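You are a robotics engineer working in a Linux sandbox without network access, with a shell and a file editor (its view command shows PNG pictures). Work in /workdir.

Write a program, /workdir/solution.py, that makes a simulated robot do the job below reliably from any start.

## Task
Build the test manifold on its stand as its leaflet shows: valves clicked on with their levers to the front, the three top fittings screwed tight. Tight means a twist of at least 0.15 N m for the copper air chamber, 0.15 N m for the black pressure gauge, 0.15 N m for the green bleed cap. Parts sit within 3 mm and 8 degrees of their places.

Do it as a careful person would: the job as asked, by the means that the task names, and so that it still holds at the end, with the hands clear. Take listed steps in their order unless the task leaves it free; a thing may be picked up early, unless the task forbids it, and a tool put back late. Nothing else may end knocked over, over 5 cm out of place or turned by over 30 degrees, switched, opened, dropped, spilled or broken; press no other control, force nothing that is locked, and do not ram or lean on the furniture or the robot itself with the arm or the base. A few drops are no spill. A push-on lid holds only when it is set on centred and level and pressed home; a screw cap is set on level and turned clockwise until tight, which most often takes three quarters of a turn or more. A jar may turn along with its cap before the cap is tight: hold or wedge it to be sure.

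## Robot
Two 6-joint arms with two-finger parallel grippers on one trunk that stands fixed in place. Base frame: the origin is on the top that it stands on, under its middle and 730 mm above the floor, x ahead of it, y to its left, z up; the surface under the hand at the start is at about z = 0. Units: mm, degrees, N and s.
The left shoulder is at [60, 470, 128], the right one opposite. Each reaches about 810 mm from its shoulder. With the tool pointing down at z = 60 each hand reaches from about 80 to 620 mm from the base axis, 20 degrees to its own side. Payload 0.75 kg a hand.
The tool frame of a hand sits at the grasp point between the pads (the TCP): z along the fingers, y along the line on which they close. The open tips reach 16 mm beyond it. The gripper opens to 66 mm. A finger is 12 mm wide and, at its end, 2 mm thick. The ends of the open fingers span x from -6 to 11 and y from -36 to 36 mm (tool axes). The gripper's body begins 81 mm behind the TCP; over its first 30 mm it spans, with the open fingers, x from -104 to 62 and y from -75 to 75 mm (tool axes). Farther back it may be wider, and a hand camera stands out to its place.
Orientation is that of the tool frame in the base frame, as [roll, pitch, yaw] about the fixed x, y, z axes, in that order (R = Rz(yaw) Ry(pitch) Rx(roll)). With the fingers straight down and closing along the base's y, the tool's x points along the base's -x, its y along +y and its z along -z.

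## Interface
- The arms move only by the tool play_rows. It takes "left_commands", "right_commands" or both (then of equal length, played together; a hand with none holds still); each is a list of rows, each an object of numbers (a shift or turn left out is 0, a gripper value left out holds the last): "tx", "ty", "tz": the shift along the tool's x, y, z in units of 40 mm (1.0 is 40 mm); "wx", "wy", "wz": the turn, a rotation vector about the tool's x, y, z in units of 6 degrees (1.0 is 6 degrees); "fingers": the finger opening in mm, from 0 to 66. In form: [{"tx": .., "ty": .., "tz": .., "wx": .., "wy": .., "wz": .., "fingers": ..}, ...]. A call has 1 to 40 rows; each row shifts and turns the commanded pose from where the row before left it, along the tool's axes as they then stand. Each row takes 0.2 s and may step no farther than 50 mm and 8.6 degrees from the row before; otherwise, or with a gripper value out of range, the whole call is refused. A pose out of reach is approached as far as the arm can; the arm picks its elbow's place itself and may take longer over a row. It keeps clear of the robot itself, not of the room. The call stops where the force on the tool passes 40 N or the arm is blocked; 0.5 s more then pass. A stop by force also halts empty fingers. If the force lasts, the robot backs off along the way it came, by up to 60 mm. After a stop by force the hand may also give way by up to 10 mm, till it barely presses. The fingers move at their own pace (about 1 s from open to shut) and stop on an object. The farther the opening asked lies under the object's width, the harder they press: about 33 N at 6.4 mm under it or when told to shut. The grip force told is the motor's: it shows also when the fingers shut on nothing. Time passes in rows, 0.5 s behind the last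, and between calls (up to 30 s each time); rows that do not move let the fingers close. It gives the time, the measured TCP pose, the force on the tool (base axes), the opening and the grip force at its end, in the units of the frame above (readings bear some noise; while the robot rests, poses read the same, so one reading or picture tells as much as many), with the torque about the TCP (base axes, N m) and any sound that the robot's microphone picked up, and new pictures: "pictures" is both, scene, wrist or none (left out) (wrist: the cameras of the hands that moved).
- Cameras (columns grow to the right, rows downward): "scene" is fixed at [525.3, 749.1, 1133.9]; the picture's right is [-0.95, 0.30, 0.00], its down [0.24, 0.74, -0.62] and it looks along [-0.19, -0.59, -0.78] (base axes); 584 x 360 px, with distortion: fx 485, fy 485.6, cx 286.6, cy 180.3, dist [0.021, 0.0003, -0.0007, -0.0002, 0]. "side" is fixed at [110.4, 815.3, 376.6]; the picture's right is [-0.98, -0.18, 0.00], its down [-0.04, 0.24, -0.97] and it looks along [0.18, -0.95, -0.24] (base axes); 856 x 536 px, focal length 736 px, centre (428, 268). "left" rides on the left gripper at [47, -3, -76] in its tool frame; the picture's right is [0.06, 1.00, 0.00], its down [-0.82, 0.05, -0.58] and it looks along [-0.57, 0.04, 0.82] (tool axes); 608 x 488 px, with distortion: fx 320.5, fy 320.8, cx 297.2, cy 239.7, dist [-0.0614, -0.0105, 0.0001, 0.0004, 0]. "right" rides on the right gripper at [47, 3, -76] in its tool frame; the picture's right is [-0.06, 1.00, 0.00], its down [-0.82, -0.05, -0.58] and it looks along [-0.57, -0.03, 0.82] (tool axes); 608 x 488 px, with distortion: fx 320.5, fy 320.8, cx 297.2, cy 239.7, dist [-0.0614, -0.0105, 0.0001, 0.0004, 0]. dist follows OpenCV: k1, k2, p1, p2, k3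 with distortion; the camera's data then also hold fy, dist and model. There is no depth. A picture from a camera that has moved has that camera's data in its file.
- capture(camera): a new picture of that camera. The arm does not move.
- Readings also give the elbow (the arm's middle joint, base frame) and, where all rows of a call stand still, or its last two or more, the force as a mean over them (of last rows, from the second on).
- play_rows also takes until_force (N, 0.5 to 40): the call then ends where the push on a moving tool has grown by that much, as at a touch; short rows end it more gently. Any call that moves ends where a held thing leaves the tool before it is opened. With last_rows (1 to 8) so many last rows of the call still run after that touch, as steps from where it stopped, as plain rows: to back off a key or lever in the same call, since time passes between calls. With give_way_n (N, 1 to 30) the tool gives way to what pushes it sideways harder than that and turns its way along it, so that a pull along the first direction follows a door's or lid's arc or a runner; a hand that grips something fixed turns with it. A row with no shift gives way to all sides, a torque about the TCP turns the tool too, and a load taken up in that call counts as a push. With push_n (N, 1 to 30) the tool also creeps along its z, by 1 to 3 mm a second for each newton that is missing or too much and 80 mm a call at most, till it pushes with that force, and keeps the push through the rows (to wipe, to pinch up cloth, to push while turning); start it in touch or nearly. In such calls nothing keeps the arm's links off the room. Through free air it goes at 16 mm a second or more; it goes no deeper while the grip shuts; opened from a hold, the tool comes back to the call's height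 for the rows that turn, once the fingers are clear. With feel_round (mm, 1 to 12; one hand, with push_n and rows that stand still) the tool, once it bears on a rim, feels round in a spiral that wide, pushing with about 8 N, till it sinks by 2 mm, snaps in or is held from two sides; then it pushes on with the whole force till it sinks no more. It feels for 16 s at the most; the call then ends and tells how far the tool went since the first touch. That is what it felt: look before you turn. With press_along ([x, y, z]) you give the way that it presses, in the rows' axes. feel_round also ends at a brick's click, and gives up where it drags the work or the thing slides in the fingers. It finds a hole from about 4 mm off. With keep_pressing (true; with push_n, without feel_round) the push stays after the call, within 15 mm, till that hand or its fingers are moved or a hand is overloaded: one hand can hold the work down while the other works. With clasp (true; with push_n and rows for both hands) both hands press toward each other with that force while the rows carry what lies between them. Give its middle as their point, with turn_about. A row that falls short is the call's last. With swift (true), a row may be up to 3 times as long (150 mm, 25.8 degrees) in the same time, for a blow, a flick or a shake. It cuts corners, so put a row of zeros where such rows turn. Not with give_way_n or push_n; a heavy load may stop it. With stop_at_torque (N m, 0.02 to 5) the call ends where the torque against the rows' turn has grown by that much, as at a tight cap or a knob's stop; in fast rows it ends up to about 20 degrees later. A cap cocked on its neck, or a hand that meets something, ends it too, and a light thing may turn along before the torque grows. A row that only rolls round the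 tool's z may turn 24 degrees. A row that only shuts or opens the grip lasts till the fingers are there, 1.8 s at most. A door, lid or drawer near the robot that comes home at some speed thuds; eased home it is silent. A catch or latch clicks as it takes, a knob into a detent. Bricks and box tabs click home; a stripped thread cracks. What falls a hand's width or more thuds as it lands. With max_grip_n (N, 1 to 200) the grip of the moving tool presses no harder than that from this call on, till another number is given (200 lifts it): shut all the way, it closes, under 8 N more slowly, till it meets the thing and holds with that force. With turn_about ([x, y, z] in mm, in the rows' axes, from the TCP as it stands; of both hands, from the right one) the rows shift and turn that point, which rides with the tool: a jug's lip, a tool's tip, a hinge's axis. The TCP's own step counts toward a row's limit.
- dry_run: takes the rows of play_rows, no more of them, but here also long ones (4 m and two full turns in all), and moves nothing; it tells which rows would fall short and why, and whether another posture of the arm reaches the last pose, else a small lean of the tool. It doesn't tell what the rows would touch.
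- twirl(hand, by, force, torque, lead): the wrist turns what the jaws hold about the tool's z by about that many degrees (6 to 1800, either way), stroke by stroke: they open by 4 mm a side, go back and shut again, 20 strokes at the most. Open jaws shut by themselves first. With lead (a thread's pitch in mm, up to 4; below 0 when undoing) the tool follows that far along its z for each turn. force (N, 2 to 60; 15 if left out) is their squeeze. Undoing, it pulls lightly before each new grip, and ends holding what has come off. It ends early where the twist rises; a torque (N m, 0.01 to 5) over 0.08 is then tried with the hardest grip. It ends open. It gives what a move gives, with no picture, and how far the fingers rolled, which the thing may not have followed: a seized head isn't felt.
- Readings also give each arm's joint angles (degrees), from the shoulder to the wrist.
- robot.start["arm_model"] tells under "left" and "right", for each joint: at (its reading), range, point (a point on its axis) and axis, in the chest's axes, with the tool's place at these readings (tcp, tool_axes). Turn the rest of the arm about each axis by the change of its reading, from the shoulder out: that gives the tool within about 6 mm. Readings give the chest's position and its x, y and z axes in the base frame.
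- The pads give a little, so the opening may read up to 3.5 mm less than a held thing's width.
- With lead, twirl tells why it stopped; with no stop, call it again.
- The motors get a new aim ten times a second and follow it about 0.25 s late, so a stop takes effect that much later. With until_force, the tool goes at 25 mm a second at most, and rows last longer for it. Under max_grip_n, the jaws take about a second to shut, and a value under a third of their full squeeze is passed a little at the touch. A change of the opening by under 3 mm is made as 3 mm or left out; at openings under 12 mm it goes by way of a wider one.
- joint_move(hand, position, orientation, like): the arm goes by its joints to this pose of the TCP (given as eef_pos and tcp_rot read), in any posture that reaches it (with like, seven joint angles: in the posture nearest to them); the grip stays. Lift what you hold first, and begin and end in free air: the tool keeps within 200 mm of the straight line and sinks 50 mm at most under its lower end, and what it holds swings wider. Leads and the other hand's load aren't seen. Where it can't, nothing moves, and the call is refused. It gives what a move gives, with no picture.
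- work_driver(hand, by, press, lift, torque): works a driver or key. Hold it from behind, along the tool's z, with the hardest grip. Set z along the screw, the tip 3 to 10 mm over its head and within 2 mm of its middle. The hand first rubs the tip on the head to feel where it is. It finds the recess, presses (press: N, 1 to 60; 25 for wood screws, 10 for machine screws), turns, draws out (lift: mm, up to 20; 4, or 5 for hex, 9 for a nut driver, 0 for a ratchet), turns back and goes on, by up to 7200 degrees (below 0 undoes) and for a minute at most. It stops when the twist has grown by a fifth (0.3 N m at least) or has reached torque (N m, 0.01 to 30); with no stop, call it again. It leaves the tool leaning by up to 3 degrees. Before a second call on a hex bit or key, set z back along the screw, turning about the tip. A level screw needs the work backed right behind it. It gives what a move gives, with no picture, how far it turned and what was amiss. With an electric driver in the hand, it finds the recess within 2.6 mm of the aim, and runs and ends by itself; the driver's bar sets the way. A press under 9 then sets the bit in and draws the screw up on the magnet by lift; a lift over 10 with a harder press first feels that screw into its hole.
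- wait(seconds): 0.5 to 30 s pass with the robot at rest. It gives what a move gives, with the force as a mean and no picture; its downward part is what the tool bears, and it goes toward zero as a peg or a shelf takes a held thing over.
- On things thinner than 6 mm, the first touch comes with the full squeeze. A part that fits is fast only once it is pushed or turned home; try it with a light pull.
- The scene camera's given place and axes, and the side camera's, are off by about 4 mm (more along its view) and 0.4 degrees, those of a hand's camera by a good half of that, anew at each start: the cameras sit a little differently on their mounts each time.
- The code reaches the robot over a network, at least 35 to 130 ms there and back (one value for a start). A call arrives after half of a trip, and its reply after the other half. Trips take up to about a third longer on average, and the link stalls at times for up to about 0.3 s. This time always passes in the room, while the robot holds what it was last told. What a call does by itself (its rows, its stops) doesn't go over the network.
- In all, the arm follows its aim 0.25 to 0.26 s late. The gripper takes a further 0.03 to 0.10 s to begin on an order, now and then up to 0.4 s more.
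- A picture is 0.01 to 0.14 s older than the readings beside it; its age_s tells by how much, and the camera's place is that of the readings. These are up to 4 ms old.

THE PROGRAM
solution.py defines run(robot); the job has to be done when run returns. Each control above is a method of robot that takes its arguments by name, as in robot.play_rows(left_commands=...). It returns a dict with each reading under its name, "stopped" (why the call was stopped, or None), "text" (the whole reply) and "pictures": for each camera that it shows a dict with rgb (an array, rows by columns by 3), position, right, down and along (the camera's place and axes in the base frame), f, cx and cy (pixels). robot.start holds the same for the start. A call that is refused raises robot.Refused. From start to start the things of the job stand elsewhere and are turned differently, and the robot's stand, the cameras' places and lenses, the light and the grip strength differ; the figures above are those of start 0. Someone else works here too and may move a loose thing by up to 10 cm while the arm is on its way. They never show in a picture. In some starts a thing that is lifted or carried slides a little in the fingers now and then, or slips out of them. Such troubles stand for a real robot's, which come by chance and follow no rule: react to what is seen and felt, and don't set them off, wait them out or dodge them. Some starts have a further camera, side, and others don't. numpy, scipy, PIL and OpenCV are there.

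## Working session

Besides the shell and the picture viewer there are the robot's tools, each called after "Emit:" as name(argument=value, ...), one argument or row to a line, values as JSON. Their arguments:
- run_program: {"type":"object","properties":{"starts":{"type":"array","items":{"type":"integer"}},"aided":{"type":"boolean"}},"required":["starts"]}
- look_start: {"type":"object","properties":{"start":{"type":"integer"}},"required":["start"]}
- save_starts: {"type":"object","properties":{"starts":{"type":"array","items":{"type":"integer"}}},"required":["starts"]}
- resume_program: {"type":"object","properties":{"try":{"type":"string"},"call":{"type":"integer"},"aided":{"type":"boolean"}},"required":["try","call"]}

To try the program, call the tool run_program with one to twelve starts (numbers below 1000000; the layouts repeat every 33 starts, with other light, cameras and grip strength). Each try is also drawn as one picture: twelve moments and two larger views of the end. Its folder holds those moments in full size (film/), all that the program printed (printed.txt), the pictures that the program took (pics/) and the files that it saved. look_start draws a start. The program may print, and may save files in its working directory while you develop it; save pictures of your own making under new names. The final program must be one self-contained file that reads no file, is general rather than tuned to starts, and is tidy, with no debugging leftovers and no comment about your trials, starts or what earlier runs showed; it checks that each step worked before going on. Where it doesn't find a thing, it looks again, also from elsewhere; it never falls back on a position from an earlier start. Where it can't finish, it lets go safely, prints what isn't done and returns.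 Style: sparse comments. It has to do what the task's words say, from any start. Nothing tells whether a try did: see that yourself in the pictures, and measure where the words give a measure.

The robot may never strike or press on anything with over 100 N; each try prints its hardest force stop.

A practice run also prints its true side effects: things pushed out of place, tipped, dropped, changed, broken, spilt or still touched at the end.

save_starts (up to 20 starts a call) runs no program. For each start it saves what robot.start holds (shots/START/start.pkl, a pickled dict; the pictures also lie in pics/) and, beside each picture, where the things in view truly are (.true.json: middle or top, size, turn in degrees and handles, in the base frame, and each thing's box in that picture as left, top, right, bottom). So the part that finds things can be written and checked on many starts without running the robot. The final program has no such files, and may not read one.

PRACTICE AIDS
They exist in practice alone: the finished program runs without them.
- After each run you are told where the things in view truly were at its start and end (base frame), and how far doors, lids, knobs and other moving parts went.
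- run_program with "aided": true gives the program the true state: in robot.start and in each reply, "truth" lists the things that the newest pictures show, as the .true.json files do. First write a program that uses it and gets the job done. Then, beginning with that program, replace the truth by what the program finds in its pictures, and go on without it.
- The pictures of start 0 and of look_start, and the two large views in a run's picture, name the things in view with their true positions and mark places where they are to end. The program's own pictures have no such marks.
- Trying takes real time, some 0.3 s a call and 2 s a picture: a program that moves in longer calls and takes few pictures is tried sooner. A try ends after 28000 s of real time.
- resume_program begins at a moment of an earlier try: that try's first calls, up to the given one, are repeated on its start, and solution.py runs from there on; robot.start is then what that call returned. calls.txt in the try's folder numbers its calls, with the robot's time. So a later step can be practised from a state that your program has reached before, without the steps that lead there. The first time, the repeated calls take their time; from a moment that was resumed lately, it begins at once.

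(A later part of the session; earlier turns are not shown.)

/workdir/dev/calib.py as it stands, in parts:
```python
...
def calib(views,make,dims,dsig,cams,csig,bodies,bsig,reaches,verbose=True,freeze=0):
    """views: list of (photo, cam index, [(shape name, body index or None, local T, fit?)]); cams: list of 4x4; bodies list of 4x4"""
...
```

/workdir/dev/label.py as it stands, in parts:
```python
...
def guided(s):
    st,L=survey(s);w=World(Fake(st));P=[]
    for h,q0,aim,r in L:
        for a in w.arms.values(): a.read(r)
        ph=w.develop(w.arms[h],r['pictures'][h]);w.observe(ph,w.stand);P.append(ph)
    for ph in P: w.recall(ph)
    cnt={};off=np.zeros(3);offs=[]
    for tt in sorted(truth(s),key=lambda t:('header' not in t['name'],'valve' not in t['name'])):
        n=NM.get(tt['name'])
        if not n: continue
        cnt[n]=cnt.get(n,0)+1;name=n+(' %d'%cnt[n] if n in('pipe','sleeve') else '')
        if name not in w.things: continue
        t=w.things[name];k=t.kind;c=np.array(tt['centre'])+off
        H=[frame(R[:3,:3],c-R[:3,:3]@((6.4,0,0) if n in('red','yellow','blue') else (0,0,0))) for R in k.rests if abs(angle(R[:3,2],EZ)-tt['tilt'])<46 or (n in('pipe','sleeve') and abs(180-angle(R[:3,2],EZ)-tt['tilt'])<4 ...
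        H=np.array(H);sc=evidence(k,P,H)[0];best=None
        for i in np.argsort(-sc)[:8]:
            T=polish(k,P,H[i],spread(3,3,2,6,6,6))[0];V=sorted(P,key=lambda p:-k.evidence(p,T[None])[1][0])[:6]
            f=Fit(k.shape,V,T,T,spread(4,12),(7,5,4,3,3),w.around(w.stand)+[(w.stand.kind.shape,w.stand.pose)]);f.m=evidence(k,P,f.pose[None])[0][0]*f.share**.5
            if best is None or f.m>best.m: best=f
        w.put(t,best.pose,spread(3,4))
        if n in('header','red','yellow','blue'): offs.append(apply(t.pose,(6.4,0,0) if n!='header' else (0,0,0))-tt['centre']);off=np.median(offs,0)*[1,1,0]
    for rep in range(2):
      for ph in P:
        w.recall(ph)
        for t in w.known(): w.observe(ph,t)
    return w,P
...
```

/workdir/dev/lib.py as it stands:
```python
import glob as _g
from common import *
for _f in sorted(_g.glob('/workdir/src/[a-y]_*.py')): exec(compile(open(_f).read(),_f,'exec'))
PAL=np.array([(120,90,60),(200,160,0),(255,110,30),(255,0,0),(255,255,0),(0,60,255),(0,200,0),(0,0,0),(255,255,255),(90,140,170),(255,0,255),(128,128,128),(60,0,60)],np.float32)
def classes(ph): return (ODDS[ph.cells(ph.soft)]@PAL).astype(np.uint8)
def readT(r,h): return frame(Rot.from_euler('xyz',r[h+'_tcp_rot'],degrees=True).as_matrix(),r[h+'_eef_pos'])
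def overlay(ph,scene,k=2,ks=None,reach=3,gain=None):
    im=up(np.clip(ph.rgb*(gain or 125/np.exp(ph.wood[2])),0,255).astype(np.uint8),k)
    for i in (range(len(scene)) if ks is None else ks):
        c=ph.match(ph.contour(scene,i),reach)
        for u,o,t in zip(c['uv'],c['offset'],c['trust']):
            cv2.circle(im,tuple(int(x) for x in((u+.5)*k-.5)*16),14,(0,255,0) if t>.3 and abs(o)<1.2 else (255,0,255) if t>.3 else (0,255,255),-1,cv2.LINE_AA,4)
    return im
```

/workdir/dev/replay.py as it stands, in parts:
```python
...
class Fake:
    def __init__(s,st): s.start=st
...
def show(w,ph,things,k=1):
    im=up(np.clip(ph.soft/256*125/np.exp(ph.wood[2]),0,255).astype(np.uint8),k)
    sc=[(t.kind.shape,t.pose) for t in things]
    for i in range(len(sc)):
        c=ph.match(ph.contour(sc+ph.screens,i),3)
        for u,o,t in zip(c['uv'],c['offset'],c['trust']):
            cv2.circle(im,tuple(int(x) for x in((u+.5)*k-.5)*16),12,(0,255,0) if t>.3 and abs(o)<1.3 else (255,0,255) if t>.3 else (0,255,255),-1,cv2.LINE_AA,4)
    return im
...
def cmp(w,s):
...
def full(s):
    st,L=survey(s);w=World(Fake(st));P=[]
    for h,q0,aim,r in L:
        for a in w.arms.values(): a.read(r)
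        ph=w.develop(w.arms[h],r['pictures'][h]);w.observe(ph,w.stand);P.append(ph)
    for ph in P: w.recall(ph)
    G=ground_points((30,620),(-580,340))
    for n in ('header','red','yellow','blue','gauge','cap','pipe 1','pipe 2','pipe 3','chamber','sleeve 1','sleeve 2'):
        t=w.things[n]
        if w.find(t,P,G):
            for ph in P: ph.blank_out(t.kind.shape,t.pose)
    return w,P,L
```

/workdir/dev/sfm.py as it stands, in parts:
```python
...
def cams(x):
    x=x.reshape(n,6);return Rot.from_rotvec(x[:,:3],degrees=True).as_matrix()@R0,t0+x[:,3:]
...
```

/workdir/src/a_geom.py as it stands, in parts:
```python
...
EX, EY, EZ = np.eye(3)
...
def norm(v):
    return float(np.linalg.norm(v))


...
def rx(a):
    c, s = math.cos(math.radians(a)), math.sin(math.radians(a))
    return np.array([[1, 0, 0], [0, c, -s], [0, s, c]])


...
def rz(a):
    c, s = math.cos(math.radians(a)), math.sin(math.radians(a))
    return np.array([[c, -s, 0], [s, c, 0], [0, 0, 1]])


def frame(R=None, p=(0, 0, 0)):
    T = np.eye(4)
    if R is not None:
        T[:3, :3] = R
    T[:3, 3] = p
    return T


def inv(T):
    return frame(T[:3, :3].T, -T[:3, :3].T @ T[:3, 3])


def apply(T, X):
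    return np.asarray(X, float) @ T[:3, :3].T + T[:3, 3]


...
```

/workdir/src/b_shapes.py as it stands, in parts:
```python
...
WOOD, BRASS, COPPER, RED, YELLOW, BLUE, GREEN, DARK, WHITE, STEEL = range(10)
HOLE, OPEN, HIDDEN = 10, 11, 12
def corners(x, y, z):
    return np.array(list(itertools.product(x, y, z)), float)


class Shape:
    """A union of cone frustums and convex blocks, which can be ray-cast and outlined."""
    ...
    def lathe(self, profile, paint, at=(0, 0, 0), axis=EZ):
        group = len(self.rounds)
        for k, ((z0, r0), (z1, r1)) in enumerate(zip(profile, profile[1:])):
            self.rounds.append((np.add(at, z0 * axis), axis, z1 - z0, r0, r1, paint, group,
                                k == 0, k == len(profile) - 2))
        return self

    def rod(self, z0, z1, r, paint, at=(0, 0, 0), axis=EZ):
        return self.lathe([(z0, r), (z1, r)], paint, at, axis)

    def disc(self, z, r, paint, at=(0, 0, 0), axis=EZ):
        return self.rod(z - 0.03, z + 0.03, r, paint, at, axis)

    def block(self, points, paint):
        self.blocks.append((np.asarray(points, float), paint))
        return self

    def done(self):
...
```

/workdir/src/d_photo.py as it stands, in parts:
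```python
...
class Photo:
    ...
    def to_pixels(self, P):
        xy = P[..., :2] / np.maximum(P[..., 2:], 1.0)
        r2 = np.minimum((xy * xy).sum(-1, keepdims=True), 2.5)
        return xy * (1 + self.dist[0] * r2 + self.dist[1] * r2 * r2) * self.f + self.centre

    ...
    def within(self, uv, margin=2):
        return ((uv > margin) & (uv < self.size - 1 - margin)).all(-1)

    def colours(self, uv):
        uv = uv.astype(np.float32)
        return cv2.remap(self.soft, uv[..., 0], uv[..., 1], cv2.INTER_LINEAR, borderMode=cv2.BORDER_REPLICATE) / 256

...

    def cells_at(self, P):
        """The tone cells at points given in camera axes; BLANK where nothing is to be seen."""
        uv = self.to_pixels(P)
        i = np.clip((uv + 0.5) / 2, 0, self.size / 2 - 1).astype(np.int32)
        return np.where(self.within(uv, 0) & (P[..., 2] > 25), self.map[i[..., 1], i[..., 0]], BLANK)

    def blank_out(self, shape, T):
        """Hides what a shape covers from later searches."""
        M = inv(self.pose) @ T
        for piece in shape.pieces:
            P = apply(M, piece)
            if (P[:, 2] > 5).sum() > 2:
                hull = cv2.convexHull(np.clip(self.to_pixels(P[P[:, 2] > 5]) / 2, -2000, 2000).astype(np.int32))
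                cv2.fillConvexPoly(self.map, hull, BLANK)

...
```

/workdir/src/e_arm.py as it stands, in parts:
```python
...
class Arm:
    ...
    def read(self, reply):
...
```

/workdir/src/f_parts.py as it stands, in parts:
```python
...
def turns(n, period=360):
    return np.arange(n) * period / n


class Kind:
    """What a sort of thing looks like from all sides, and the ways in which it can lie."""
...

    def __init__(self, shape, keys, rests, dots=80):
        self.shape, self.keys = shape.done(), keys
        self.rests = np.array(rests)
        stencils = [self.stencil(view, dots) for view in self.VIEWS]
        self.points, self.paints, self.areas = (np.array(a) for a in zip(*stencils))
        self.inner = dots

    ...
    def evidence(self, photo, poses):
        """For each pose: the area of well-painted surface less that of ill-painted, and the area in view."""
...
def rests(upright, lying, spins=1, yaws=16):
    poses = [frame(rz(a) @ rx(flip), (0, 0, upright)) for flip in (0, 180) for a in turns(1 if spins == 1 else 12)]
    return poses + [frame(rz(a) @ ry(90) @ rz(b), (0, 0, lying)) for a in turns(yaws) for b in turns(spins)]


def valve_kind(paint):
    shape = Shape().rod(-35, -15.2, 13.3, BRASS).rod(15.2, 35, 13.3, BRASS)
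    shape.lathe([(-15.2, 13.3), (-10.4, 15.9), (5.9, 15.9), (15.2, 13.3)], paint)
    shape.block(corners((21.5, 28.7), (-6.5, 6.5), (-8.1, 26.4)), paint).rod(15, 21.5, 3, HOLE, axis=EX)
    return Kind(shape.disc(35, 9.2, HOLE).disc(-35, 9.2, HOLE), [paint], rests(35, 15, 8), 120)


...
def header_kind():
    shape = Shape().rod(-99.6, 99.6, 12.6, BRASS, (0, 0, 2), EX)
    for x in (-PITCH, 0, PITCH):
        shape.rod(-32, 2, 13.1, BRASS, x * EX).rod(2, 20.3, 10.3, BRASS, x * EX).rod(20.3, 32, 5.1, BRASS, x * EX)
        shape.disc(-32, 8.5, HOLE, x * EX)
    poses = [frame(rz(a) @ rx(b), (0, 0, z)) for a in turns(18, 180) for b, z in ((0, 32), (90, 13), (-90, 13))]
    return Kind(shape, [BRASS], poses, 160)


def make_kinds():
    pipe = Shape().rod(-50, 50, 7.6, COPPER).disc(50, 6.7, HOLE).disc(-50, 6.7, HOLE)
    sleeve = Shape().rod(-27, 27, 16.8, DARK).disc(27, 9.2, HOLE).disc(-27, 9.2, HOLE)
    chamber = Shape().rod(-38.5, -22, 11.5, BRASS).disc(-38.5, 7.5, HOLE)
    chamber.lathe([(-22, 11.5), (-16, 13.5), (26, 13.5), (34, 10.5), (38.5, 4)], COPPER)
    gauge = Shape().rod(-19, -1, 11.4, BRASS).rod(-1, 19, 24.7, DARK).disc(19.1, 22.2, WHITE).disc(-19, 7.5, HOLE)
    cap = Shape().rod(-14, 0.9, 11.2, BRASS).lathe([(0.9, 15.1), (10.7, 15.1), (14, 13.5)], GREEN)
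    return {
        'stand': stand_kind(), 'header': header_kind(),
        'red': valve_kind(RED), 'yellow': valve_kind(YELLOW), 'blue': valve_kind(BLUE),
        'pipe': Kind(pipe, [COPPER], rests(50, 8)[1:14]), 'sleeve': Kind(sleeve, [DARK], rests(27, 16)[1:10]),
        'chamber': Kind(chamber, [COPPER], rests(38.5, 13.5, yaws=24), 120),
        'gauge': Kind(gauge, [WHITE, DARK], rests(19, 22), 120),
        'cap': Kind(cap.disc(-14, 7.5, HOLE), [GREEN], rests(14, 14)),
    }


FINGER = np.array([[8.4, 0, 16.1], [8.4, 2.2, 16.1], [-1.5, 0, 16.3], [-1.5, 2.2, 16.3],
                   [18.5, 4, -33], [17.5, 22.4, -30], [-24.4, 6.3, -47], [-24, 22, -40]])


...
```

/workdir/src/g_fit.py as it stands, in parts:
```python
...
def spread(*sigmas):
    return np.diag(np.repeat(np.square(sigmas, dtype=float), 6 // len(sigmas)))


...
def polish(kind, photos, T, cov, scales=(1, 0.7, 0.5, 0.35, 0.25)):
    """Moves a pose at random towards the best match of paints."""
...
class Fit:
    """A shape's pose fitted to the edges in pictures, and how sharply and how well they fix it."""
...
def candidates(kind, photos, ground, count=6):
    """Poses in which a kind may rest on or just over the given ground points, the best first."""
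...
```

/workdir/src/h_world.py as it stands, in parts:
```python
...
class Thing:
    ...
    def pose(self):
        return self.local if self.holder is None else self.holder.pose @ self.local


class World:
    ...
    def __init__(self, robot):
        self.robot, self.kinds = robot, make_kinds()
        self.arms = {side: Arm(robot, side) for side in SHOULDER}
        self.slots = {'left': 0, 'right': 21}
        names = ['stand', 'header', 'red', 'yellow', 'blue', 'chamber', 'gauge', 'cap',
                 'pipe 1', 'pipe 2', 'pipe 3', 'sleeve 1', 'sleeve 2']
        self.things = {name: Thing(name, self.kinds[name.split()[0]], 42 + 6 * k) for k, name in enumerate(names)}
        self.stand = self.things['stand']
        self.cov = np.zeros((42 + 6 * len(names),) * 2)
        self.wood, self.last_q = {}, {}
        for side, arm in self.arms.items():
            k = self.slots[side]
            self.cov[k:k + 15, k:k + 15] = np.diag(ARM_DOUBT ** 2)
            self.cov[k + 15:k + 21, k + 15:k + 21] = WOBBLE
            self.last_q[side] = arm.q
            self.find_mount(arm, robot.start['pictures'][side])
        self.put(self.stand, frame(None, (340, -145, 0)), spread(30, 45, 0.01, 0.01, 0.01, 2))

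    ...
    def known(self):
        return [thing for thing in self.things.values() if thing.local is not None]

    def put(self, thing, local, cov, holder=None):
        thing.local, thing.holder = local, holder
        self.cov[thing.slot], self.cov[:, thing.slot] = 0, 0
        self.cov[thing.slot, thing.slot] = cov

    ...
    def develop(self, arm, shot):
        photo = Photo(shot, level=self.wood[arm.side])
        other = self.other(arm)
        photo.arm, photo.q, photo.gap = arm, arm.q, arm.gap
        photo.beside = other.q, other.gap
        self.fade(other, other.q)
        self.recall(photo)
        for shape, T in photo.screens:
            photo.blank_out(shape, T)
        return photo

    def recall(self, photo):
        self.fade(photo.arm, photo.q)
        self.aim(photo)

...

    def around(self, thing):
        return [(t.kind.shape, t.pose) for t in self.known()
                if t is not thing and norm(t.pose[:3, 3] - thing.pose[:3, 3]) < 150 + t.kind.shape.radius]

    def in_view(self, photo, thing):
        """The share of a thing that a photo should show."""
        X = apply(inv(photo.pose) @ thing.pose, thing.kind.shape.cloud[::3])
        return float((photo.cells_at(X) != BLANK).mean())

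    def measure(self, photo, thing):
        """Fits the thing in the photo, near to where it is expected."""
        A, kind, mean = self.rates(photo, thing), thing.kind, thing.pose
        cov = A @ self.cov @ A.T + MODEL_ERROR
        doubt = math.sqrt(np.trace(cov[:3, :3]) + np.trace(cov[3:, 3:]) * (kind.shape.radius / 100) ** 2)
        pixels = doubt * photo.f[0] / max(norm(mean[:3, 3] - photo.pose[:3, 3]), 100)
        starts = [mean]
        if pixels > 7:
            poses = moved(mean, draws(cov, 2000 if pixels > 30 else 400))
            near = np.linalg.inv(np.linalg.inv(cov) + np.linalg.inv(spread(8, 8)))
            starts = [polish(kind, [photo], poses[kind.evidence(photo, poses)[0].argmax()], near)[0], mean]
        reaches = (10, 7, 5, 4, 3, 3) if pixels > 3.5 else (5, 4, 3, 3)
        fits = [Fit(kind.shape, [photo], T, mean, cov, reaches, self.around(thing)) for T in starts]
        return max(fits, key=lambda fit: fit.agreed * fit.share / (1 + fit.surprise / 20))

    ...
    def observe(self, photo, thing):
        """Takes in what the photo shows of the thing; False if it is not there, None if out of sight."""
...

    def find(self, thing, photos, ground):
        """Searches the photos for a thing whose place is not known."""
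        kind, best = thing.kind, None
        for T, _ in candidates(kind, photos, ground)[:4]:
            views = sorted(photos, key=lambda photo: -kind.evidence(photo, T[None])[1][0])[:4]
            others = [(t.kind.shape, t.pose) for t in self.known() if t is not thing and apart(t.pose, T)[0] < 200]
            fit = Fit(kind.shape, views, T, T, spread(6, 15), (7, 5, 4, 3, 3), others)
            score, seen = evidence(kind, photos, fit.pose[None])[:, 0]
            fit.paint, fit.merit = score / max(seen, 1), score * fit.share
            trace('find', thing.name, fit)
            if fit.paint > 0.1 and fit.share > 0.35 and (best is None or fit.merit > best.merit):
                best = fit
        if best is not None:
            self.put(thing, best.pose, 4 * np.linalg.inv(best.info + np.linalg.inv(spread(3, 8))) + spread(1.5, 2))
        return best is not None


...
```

View /workdir/v/a.png

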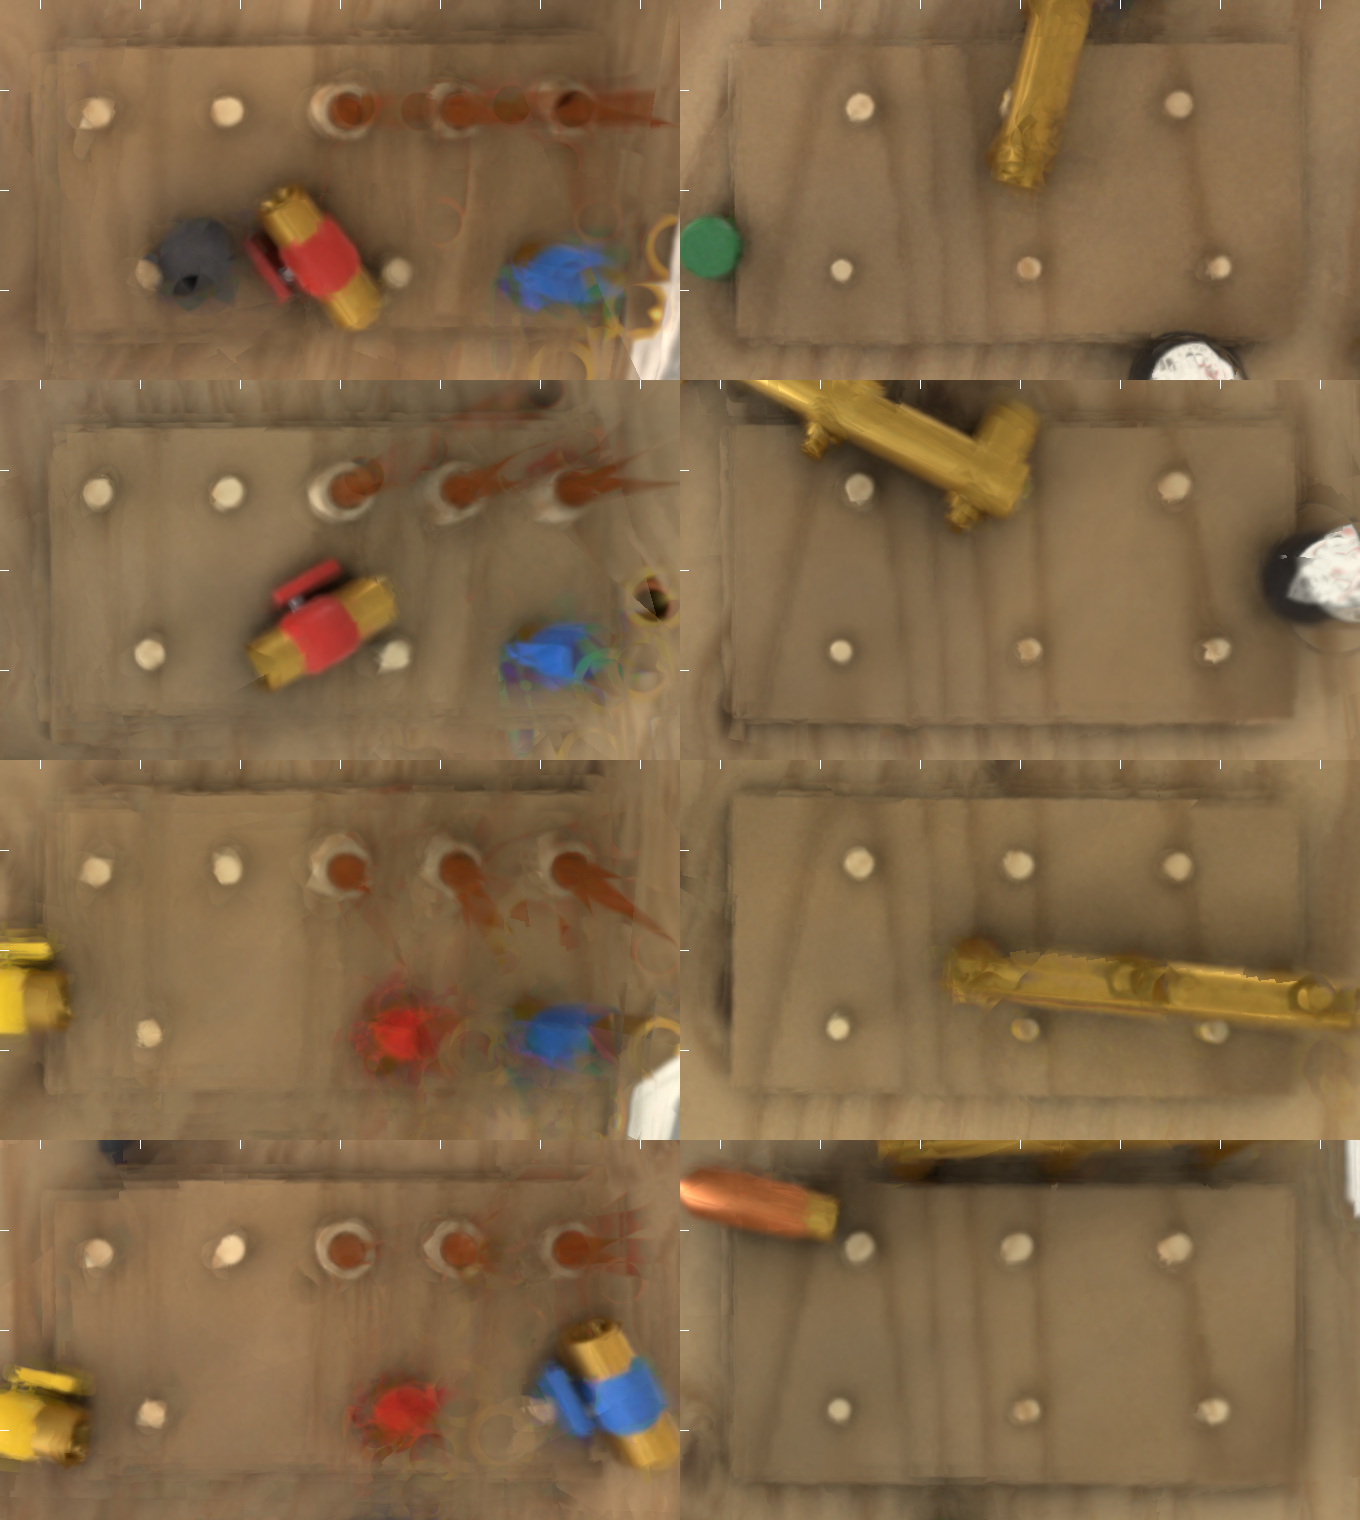

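```bash
cd /workdir/dev; cat > dimfit.py <<'EOF'
from replay import *
from label import guided
from calib import calib
def mk(d):
    g=type('D',(),d);o={}
    o['chamber']=Shape().rod(-38.5,g.a0,g.an,BRASS).lathe([(g.a0,g.ar0),(-15,g.ar1),(22,g.ar2),(30,g.ar3),(35,g.ar4),(g.a5,3.5)],COPPER).disc(-38.5,7.5,HOLE).done()
    o['gauge']=Shape().rod(-19,g.g0,g.gn,BRASS).rod(g.g0,19,g.gr,DARK).disc(19.1,g.gf,WHITE).disc(-19,g.gb,HOLE).done()
    o['cap']=Shape().rod(-14,g.c0,g.cn,BRASS).lathe([(g.c0,g.cr0),(g.c1,g.cr),(14,g.cr1)],GREEN).disc(-14,g.cb,HOLE).done()
    return o
D=dict(a0=-22,an=11.5,ar0=11.5,ar1=13.5,ar2=13.5,ar3=12,ar4=8.5,a5=38.5,g0=-1,gn=11.4,gr=24.7,gf=22.2,gb=7.5,c0=.9,cn=11.2,cr=15.1,cr0=15.1,c1=10.7,cr1=13.5,cb=7.5)
views=[];cams=[];bodies=[];ex={}
for s in (4,12,13,22,24,26,31):
    w,P=guided(s);it=[]
    for n in('chamber','gauge','cap'): it.append((n,len(bodies),np.eye(4),True));bodies.append(w.things[n].pose)
    for ph in P:
        w.recall(ph)
        if max(w.in_view(ph,w.things[n]) for n in('chamber','gauge','cap'))<.5: continue
        for t in w.known(): w.observe(ph,t)
        o=[]
        for sh,T in ph.screens+[(w.stand.kind.shape,w.stand.pose),(w.kinds['header'].shape,w.things['header'].pose)]: ex[id(sh)]=sh;o.append((id(sh),None,T,False))
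        cams.append(ph.pose);views.append((ph,len(cams)-1,it+o))
d=calib(views,lambda d:{**mk(d),**ex},D,{k:2 for k in D},cams,[.2,.2,.2,.03,.03,.03],bodies,[[3,3,3,8,8,8]]*len(bodies),[4,3,3,3,3])
EOF
python dimfit.py
```

```text
0 4 med 0.51 inl 0.731
1 3 med 0.38 inl 0.813
2 3 med 0.36 inl 0.828
3 3 med 0.35 inl 0.834
4 3 med 0.35 inl 0.835
a0=-24.3(0.1) an=10.9(0.1) ar0=11.1(0.1) ar1=13.1(0.1) ar2=13.0(0.1) ar3=13.0(0.1) ar4=10.3(0.1) a5=39.5(0.2) g0=-1.3(0.2) gn=11.3(0.1) gr=24.7(0.0) gf=22.1(0.0) gb=6.5(0.3) c0=1.1(0.2) cn=11.0(0.1) cr=15.2(0.1) cr0=14.8(0.1) c1=12.1(0.2) cr1=14.3(0.1) cb=6.6(0.4)
```

```bash
cd /workdir; python - <<'EOF'
p='src/f_parts.py';s=open(p).read()
s=s.replace("""    chamber = Shape().rod(-38.5, -22, 11.5, BRASS).disc(-38.5, 7.5, HOLE)
    chamber.lathe([(-22, 11.5), (-16, 13.5), (26, 13.5), (34, 10.5), (38.5, 4)], COPPER)
    gauge = Shape().rod(-19, -1, 11.4, BRASS).rod(-1, 19, 24.7, DARK).disc(19.1, 22.2, WHITE).disc(-19, 7.5, HOLE)
    cap = Shape().rod(-14, 0.9, 11.2, BRASS).lathe([(0.9, 15.1), (10.7, 15.1), (14, 13.5)], GREEN)
""","""    chamber = Shape().rod(-38.5, -24.5, 11, BRASS).disc(-38.5, 6.5, HOLE)
    chamber.lathe([(-24.5, 11.1), (-16, 13.1), (29, 13.1), (34.5, 10.3), (38.8, 3.5)], COPPER)
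    gauge = Shape().rod(-19, -1.2, 11.2, BRASS).rod(-1.2, 19, 24.7, DARK).disc(19.1, 22.1, WHITE).disc(-19, 6.5, HOLE)
    cap = Shape().rod(-14, 1, 11.1, BRASS).lathe([(1, 15), (12, 15.1), (14, 14.2)], GREEN).disc(-14, 6.5, HOLE)
""").replace("Kind(cap.disc(-14, 7.5, HOLE), [GREEN]","Kind(cap, [GREEN]")
s=s.replace("""    def __init__(self, shape, keys, rests, dots=80):
        self.shape, self.keys = shape.done(), keys
        self.rests = np.array(rests)
""","""    def __init__(self, shape, keys, rests, dots=80, twins=(rx(0), rx(180))):
        self.shape, self.keys = shape.done(), keys
        self.rests, self.twins = np.array(rests), np.array([frame(R) for R in twins])
""")
s=s.replace("""    return Kind(shape.disc(35, 9.2, HOLE).disc(-35, 9.2, HOLE), [paint], rests(35, 15, 8), 120)""",
"""    twins = [rz(a) @ rx(b) for a in turns(16) for b in (0, 180)]
    return Kind(shape.disc(35, 9.2, HOLE).disc(-35, 9.2, HOLE), [paint], rests(35, 15, 8), 160, twins)""")
s=s.replace("return Kind(shape, [BRASS], poses, 160)","return Kind(shape, [BRASS], poses, 200, [rx(a) for a in turns(8)])")
s=s.replace("""

FINGER = np""","""

CUPS = [(3, 40), (59, 40), (115, 40)]
# each board: where to seek it, its pegs' height, its pegs, its cups
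BOARDS = [((230, 470, 20, 270), 30, [(-121, 40), (-56, 40), (-96, -42), (28, -42), (103, -42)], CUPS),
          ((230, 470, -500, -260), 21, [(-80, 41), (0, 41), (79, 41), (-89.5, -40), (4.5, -40), (98.5, -40)], [])]


def board_shape(height, pegs, cups):
    shape = Shape().block(corners((-145, 145), (-75, 75), (0, 12)), WOOD)
    for x, y in pegs:
        shape.rod(12, height, 7, WOOD, (x, y, 0))
    for x, y in cups:
        shape.rod(12, 29, 13, WOOD, (x, y, 0))
    return shape.done()


FINGER = np""")
open(p,'w').write(s)

p='src/g_fit.py';s=open(p).read()
s+='''

def find_board(photos, region, height, pegs, cups):
    """The pose of a peg board, from its pegs' light tops and the pipes in its cups."""
    x, y = np.arange(region[0] - 150, region[1] + 150, 2.0), np.arange(region[2] - 150, region[3] + 150, 2.0)
    flat = np.stack(np.meshgrid(x, y, [0]), -1)[:, :, 0]
    tops, copper, seen = np.zeros((3,) + flat.shape[:2])
    for photo in photos:
        P, Q = (apply(inv(photo.pose), flat + z * EZ) for z in (height, 70))
        cells = photo.cells_at(P)
        grey = np.log(photo.colours(photo.to_pixels(P))[..., 1] + 4)
        near = (cells != BLANK) * (P[..., 2] < 450) * (EVIDENCE[cells, WOOD] > -0.7)
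        light = cv2.GaussianBlur(grey, (0, 0), 1.2) - cv2.medianBlur((grey * 40).astype(np.uint8), 15) / 40
        tops, seen = tops + near * np.clip(light / 0.3, -1, 1), seen + near
        copper += np.maximum(EVIDENCE[photo.cells_at(Q), COPPER], 0)
    maps = [cv2.GaussianBlur(m, (0, 0), 1.2) for m in (tops / (seen + 0.7), copper / (copper.max() + 1))]
    best = (0, None)
    for yaw in np.arange(-40, 41):
        total = sum(np.roll(m, -np.rint((rz(yaw)[:2, :2] @ spot)[::-1] / 2).astype(int), (0, 1))
                    for m, spots in zip(maps, (pegs, cups)) for spot in spots)[75:-75, 75:-75]
        j, i = np.unravel_index(total.argmax(), total.shape)
        if total[j, i] > best[0]:
            best = total[j, i], frame(rz(yaw), flat[j + 75, i + 75])
    trace('board', best[0], None)
    return best[1] if best[0] > 1.2 else None
'''
open(p,'w').write(s)

p='src/h_world.py';s=open(p).read()
s=s[:s.index("    def find(self")]+'''    def judge(self, thing, photos, T):
        kind = thing.kind
        views = sorted(photos, key=lambda photo: -kind.evidence(photo, T[None])[1][0])[:4]
        fit = Fit(kind.shape, views, T, T, spread(6, 15), (7, 5, 4, 3, 3), self.around(thing, T))
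        score, seen = evidence(kind, photos, fit.pose[None])[:, 0]
        fit.paint, fit.merit = score / max(seen, 1), score * fit.share ** 0.5
        trace('find', thing.name, fit)
        return fit

    def find(self, thing, photos, ground):
        """Searches the photos for a thing whose place is not known."""
        kind = thing.kind
        fits = [self.judge(thing, photos, T) for T, _ in candidates(kind, photos, ground)[:3]]
        if not fits:
            return False
        twins = max(fits, key=lambda fit: fit.merit).pose @ kind.twins[1:]
        for k in np.argsort(-evidence(kind, photos, twins)[0])[:3 if len(twins) > 8 else 1]:
            fits.append(self.judge(thing, photos, polish(kind, photos, twins[k], spread(2, 6), (1, 0.5))[0]))
        best = max(fits, key=lambda fit: fit.merit * (fit.paint > 0.4 and fit.share > 0.5))
        trace('best', thing.name, best)
        if best.paint <= 0.4 or best.share <= 0.5:
            return False
        self.put(thing, best.pose, 4 * np.linalg.inv(best.info + np.linalg.inv(spread(3, 8))) + spread(1.5, 2))
        return True

    def find_boards(self, photos):
        found = [(board, find_board(photos, *board)) for board in BOARDS]
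        self.boards = [(board_shape(*board[1:]), T) for board, T in found if T is not None]
        return [T @ frame(None, (x, y, 62)) for board, T in found if T is not None for x, y in board[3]]

    def find_all(self, photos, ground):
        """Finds the boards, the pipes in their cups, and all else that has no known place."""
        cups = self.find_boards(photos)
        lost = [thing for thing in self.things.values() if thing.local is None]
        for thing in self.known():
            self.explain(thing, photos)
        for thing in lost:
            while cups and thing.local is None and thing.name.startswith('pipe'):
                fit = self.judge(thing, photos, cups[0])
                if fit.paint > 0.3:
                    self.put(thing, cups[0], spread(2, 2, 0.4, 1, 1, 1))
                cups.pop(0)
            if thing.local is not None or self.find(thing, photos, ground):
                self.explain(thing, photos)

    def explain(self, thing, photos):
        if thing is not self.stand:
            for photo in photos:
                photo.blank_out(thing.kind.shape, thing.pose, photo.left)


def ground_points(x, y, step=8):
    return corners(np.arange(*x, step), np.arange(*y, step), (0, 12))


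def trace(*a):
    pass
'''
s=s.replace("""    def around(self, thing):
        return [(t.kind.shape, t.pose) for t in self.known()
                if t is not thing and norm(t.pose[:3, 3] - thing.pose[:3, 3]) < 150 + t.kind.shape.radius]
""","""    def around(self, thing, T):
        scene = [(t.kind.shape, t.pose) for t in self.known() if t is not thing] + self.boards
        return [(shape, U) for shape, U in scene if norm(U[:3, 3] - T[:3, 3]) < 150 + shape.radius]
""").replace("self.around(thing))","self.around(thing, mean))").replace("self.wood, self.last_q = {}, {}","self.wood, self.last_q, self.boards = {}, {}, []")
s=s.replace("""['stand', 'header', 'red', 'yellow', 'blue', 'chamber', 'gauge', 'cap',
                 'pipe 1', 'pipe 2', 'pipe 3', 'sleeve 1', 'sleeve 2']""","""['stand', 'pipe 1', 'pipe 2', 'pipe 3', 'header', 'red', 'yellow', 'blue',
                 'chamber', 'gauge', 'cap', 'sleeve 1', 'sleeve 2']""")
s=s.replace("""            photo.blank_out(shape, T)
        return photo""","""            photo.blank_out(shape, T, photo.map)
        photo.left = photo.map.copy()
        return photo""")
s=s.replace("""        X = apply(inv(photo.pose) @ thing.pose, thing.kind.shape.cloud[::3])
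        return float((photo.cells_at(X) != BLANK).mean())""","""        X = apply(inv(photo.pose) @ thing.pose, thing.kind.shape.cloud[::3])
        return float((photo.cells_at(X, photo.map) != BLANK).mean())""")
open(p,'w').write(s)
p='src/d_photo.py';s=open(p).read()
s=s.replace("def cells_at(self, P):","def cells_at(self, P, cells=None):").replace("""        return np.where(self.within(uv, 0) & (P[..., 2] > 25), self.map[i[..., 1], i[..., 0]], BLANK)""","""        found = (self.left if cells is None else cells)[i[..., 1], i[..., 0]]
        return np.where(self.within(uv, 0) & (P[..., 2] > 25), found, BLANK)""")
s=s.replace("def blank_out(self, shape, T):","def blank_out(self, shape, T, cells):").replace("cv2.fillConvexPoly(self.map, hull, BLANK)","cv2.fillConvexPoly(cells, hull, BLANK)")
open(p,'w').write(s)
p='dev/replay.py';s=open(p).read()
s=s[:s.index("    G=ground_points")]+"""    w.find_all(P,ground_points((30,620),(-580,340)))
    for ph in P:
        w.recall(ph)
        for t in w.known():
            if t is not w.stand: w.observe(ph,t)
    return w,P,L
"""
s=s.replace("sc=[(t.kind.shape,t.pose) for t in things]\n    for i in range(len(sc)):","sc=[(t.kind.shape,t.pose) for t in things]+w.boards\n    for i in range(len(things)):")
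open(p,'w').write(s)
EOF
sed -i 's/w.around(w.stand)+/w.around(w.stand,T)+/' dev/label.py
cd dev; cat > t.py <<'EOF'
from replay import *
import lib,sys
out=[];obs=[]
def tr(a,n,f):
    if a=='best': out.append('%s %.2f/%.2f'%(n[:3],f.share,f.paint))
    if a=='board': out.append('B%.1f'%n)
    if a=='observe' and f.points>12: obs.append((f.share,f.surprise))
lib.trace=tr
for s in map(int,sys.argv[1:]):
    t0=time.time();out.clear();obs.clear();w,P,L=full(s)
    print(s,'%.0fs'%(time.time()-t0),cmp(w,s));print('    ',*out,[(w.gauge@T)[:2,3].round().tolist() for _,T in w.boards],np.percentile([o[0] for o in obs],[2,10,50]),np.percentile([o[1] for o in obs],[50,98]))
EOF
export OMP_NUM_THREADS=1 OPENBLAS_NUM_THREADS=1; (python t.py 0 4 7 12 13 14 > l1.txt &  python t.py 19 22 24 26 27 31 > l2.txt; wait); cat l1.txt l2.txt
```

```text
0 26s pip:0.9/0 pip:0.4/0 pip:0.1/0 hea:0.7/0 red:0.5/0 yel:1.0/0 blu:0.8/0 cha:0.8/1 gauge:MISSING cap:1.1/0 sleeve 1:MISSING sleeve 2:MISSING
     B4.8 B3.9 hea 0.77/0.88 red 0.83/0.75 yel 0.83/0.82 blu 0.91/0.58 cha 0.85/0.88 gau 0.05/0.30 cap 0.94/0.84 sle 0.44/0.64 sle 0.38/0.64 [[392.0, 181.0], [332.0, -321.0]] [0.55 0.65 0.83] [0.75 2.29]
4 28s pip:0.6/0 pip:0.4/0 pip:0.5/0 hea:1.8/0 red:0.3/0 yel:0.4/0 blu:0.4/0 cha:0.3/1 gauge:MISSING cap:1.6/1 sle:1.0/0 sle:0.5/0
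     B4.3 B4.1 hea 0.84/0.94 red 0.92/0.67 yel 0.86/0.82 blu 0.91/0.65 cha 0.89/0.90 gau 0.07/0.34 cap 0.96/0.90 sle 0.94/0.87 sle 0.92/0.76 [[375.0, 61.0], [347.0, -443.0]] [0.74 0.81 0.92] [0.58 1.81]
7 35s pip:0.3/1 pip:0.5/0 pip:0.5/0 hea:0.7/0 red:0.6/0 yel:0.7/0 blu:0.5/0 cha:1.4/0 gau:0.9/1 cap:1.7/4 sle:0.3/0 sle:0.4/0
     B4.1 B4.7 hea 0.87/0.95 red 0.93/0.67 yel 0.78/0.82 blu 0.92/0.61 cha 0.88/0.91 gau 0.68/0.80 cap 0.91/0.78 sle 0.97/0.79 sle 1.00/0.77 [[391.0, 151.0], [367.0, -341.0]] [0.53 0.69 0.91] [0.6 1.5]
12 38s pip:0.4/0 pip:0.2/1 pip:1.5/1 header:MISSING red:1.0/0 yel:1.3/0 blu:1.2/0 chamber:MISSING gauge:MISSING cap:1.0/1 sle:0.3/0 sle:0.8/0
     B4.6 B1.7 pip 0.52/0.59 hea 0.30/0.73 red 0.87/0.51 yel 0.61/0.63 blu 0.88/0.60 cha 0.31/0.55 gau 0.38/0.47 cap 0.50/0.63 sle 0.96/0.73 sle 0.94/0.61 [[327.0, 193.0], [319.0, -325.0]] [0.12 0.72 0.93] [0.6  3.28]
13 30s pip:0.5/0 pip:0.4/1 pip:0.3/0 hea:0.7/1 red:0.2/0 yel:0.8/0 blu:0.8/0 cha:0.9/0 gauge:MISSING cap:0.6/1 sle:1.0/0 sle:0.7/0
     B5.2 B4.5 hea 0.88/0.92 red 0.88/0.79 yel 0.77/0.75 blu 0.93/0.64 cha 0.94/0.93 gau 0.05/0.30 cap 0.97/0.74 sle 0.98/0.75 sle 1.00/0.74 [[360.0, 153.0], [389.0, -330.0]] [0.64 0.81 0.92] [0.69 1.68]
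14 26s pip:0.4/0 pip:0.2/0 pip:0.6/0 hea:0.6/0 red:0.5/0 yel:1.2/0 blu:0.3/0 cha:0.7/0 gauge:MISSING cap:0.4/1 sle:1.1/0 sleeve 2:MISSING
     B4.6 B4.8 hea 0.88/0.94 red 0.87/0.65 yel 0.84/0.82 blu 0.86/0.65 cha 0.87/0.85 gau 0.18/0.45 cap 0.93/0.92 sle 0.96/0.77 sle 0.23/0.44 [[355.0, 125.0], [396.0, -367.0]] [0.73 0.79 0.91] [0.66 1.64]
19 28s pip:0.8/0 pip:0.6/0 pip:0.2/0 hea:0.8/0 red:0.4/0 yel:0.6/0 blu:1.6/0 cha:0.5/1 gau:1.0/1 cap:0.9/1 sle:0.9/0 sleeve 2:MISSING
     B4.8 B4.7 hea 0.87/0.93 red 0.88/0.78 yel 0.85/0.82 blu 0.82/0.58 cha 0.93/0.91 gau 0.67/0.71 cap 0.96/0.78 sle 0.76/0.67 sle 0.32/0.63 [[404.0, 163.0], [396.0, -383.0]] [0.5  0.65 0.87] [0.55 1.57]
22 27s pip:0.3/0 pip:0.5/0 pip:0.7/0 hea:1.2/0 red:0.5/0 yel:0.5/0 blu:0.4/0 cha:1.1/1 gau:1.8/0 cap:1.5/2 sle:0.7/0 sle:0.1/0
     B5.0 B3.9 hea 0.87/0.93 red 0.84/0.79 yel 0.82/0.71 blu 0.85/0.62 cha 0.89/0.90 gau 0.74/0.81 cap 0.95/0.85 sle 0.91/0.72 sle 0.92/0.76 [[388.0, 194.0], [356.0, -334.0]] [0.71 0.76 0.89] [0.75 1.63]
24 38s pip:0.4/0 pip:0.1/0 pip:0.4/0 hea:1.5/0 red:0.6/0 yel:1.7/0 blu:1.0/0 cha:0.5/2 gauge:MISSING cap:MISSING sle:0.3/0 sleeve 2:MISSING
     B6.0 B4.5 hea 0.90/0.89 red 0.91/0.80 yel 0.78/0.75 blu 0.85/0.62 cha 0.88/0.92 gau 0.03/0.46 cap 0.46/0.57 sle 0.99/0.76 sle 0.20/0.64 [[336.0, 161.0], [373.0, -368.0]] [0.66 0.75 0.89] [0.65 1.57]
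26 37s pip:0.1/1 pip:0.5/0 pip:0.9/0 hea:1.4/1 red:0.4/0 yel:0.7/0 blu:0.4/0 cha:0.9/1 gau:0.3/1 cap:1.5/2 sle:0.2/0 sle:0.2/0
     B4.6 B4.8 hea 0.86/0.92 red 0.90/0.64 yel 0.85/0.79 blu 0.89/0.56 cha 0.85/0.95 gau 0.75/0.76 cap 0.99/0.94 sle 0.95/0.81 sle 0.85/0.73 [[374.0, 179.0], [354.0, -313.0]] [0.61 0.71 0.89] [0.64 1.55]
27 29s pip:0.3/0 pip:0.3/1 pip:0.5/0 hea:0.5/0 red:0.3/0 yel:0.7/0 blu:0.5/0 cha:0.9/2 gau:0.1/1 cap:1.8/0 sle:0.5/0 sleeve 2:MISSING
     B5.1 B4.6 hea 0.88/0.96 red 0.93/0.64 yel 0.87/0.80 blu 0.92/0.71 cha 0.93/0.93 gau 0.79/0.75 cap 0.99/0.91 sle 0.99/0.81 sle 0.44/0.62 [[326.0, 136.0], [369.0, -326.0]] [0.59 0.66 0.89] [0.61 1.65]
31 28s pip:0.3/0 pip:0.5/0 pip:0.8/0 hea:0.8/0 red:0.4/0 yel:1.2/0 blu:0.5/0 cha:0.1/2 gau:0.8/1 cap:MISSING sle:0.3/0 sle:0.6/0
     B4.8 B4.9 hea 0.95/0.92 red 0.82/0.74 yel 0.75/0.72 blu 0.91/0.65 cha 0.86/0.88 gau 0.80/0.78 sle 0.99/0.85 sle 0.96/0.75 [[287.0, 136.0], [353.0, -306.0]] [0.6  0.72 0.88] [0.62 1.46]
```

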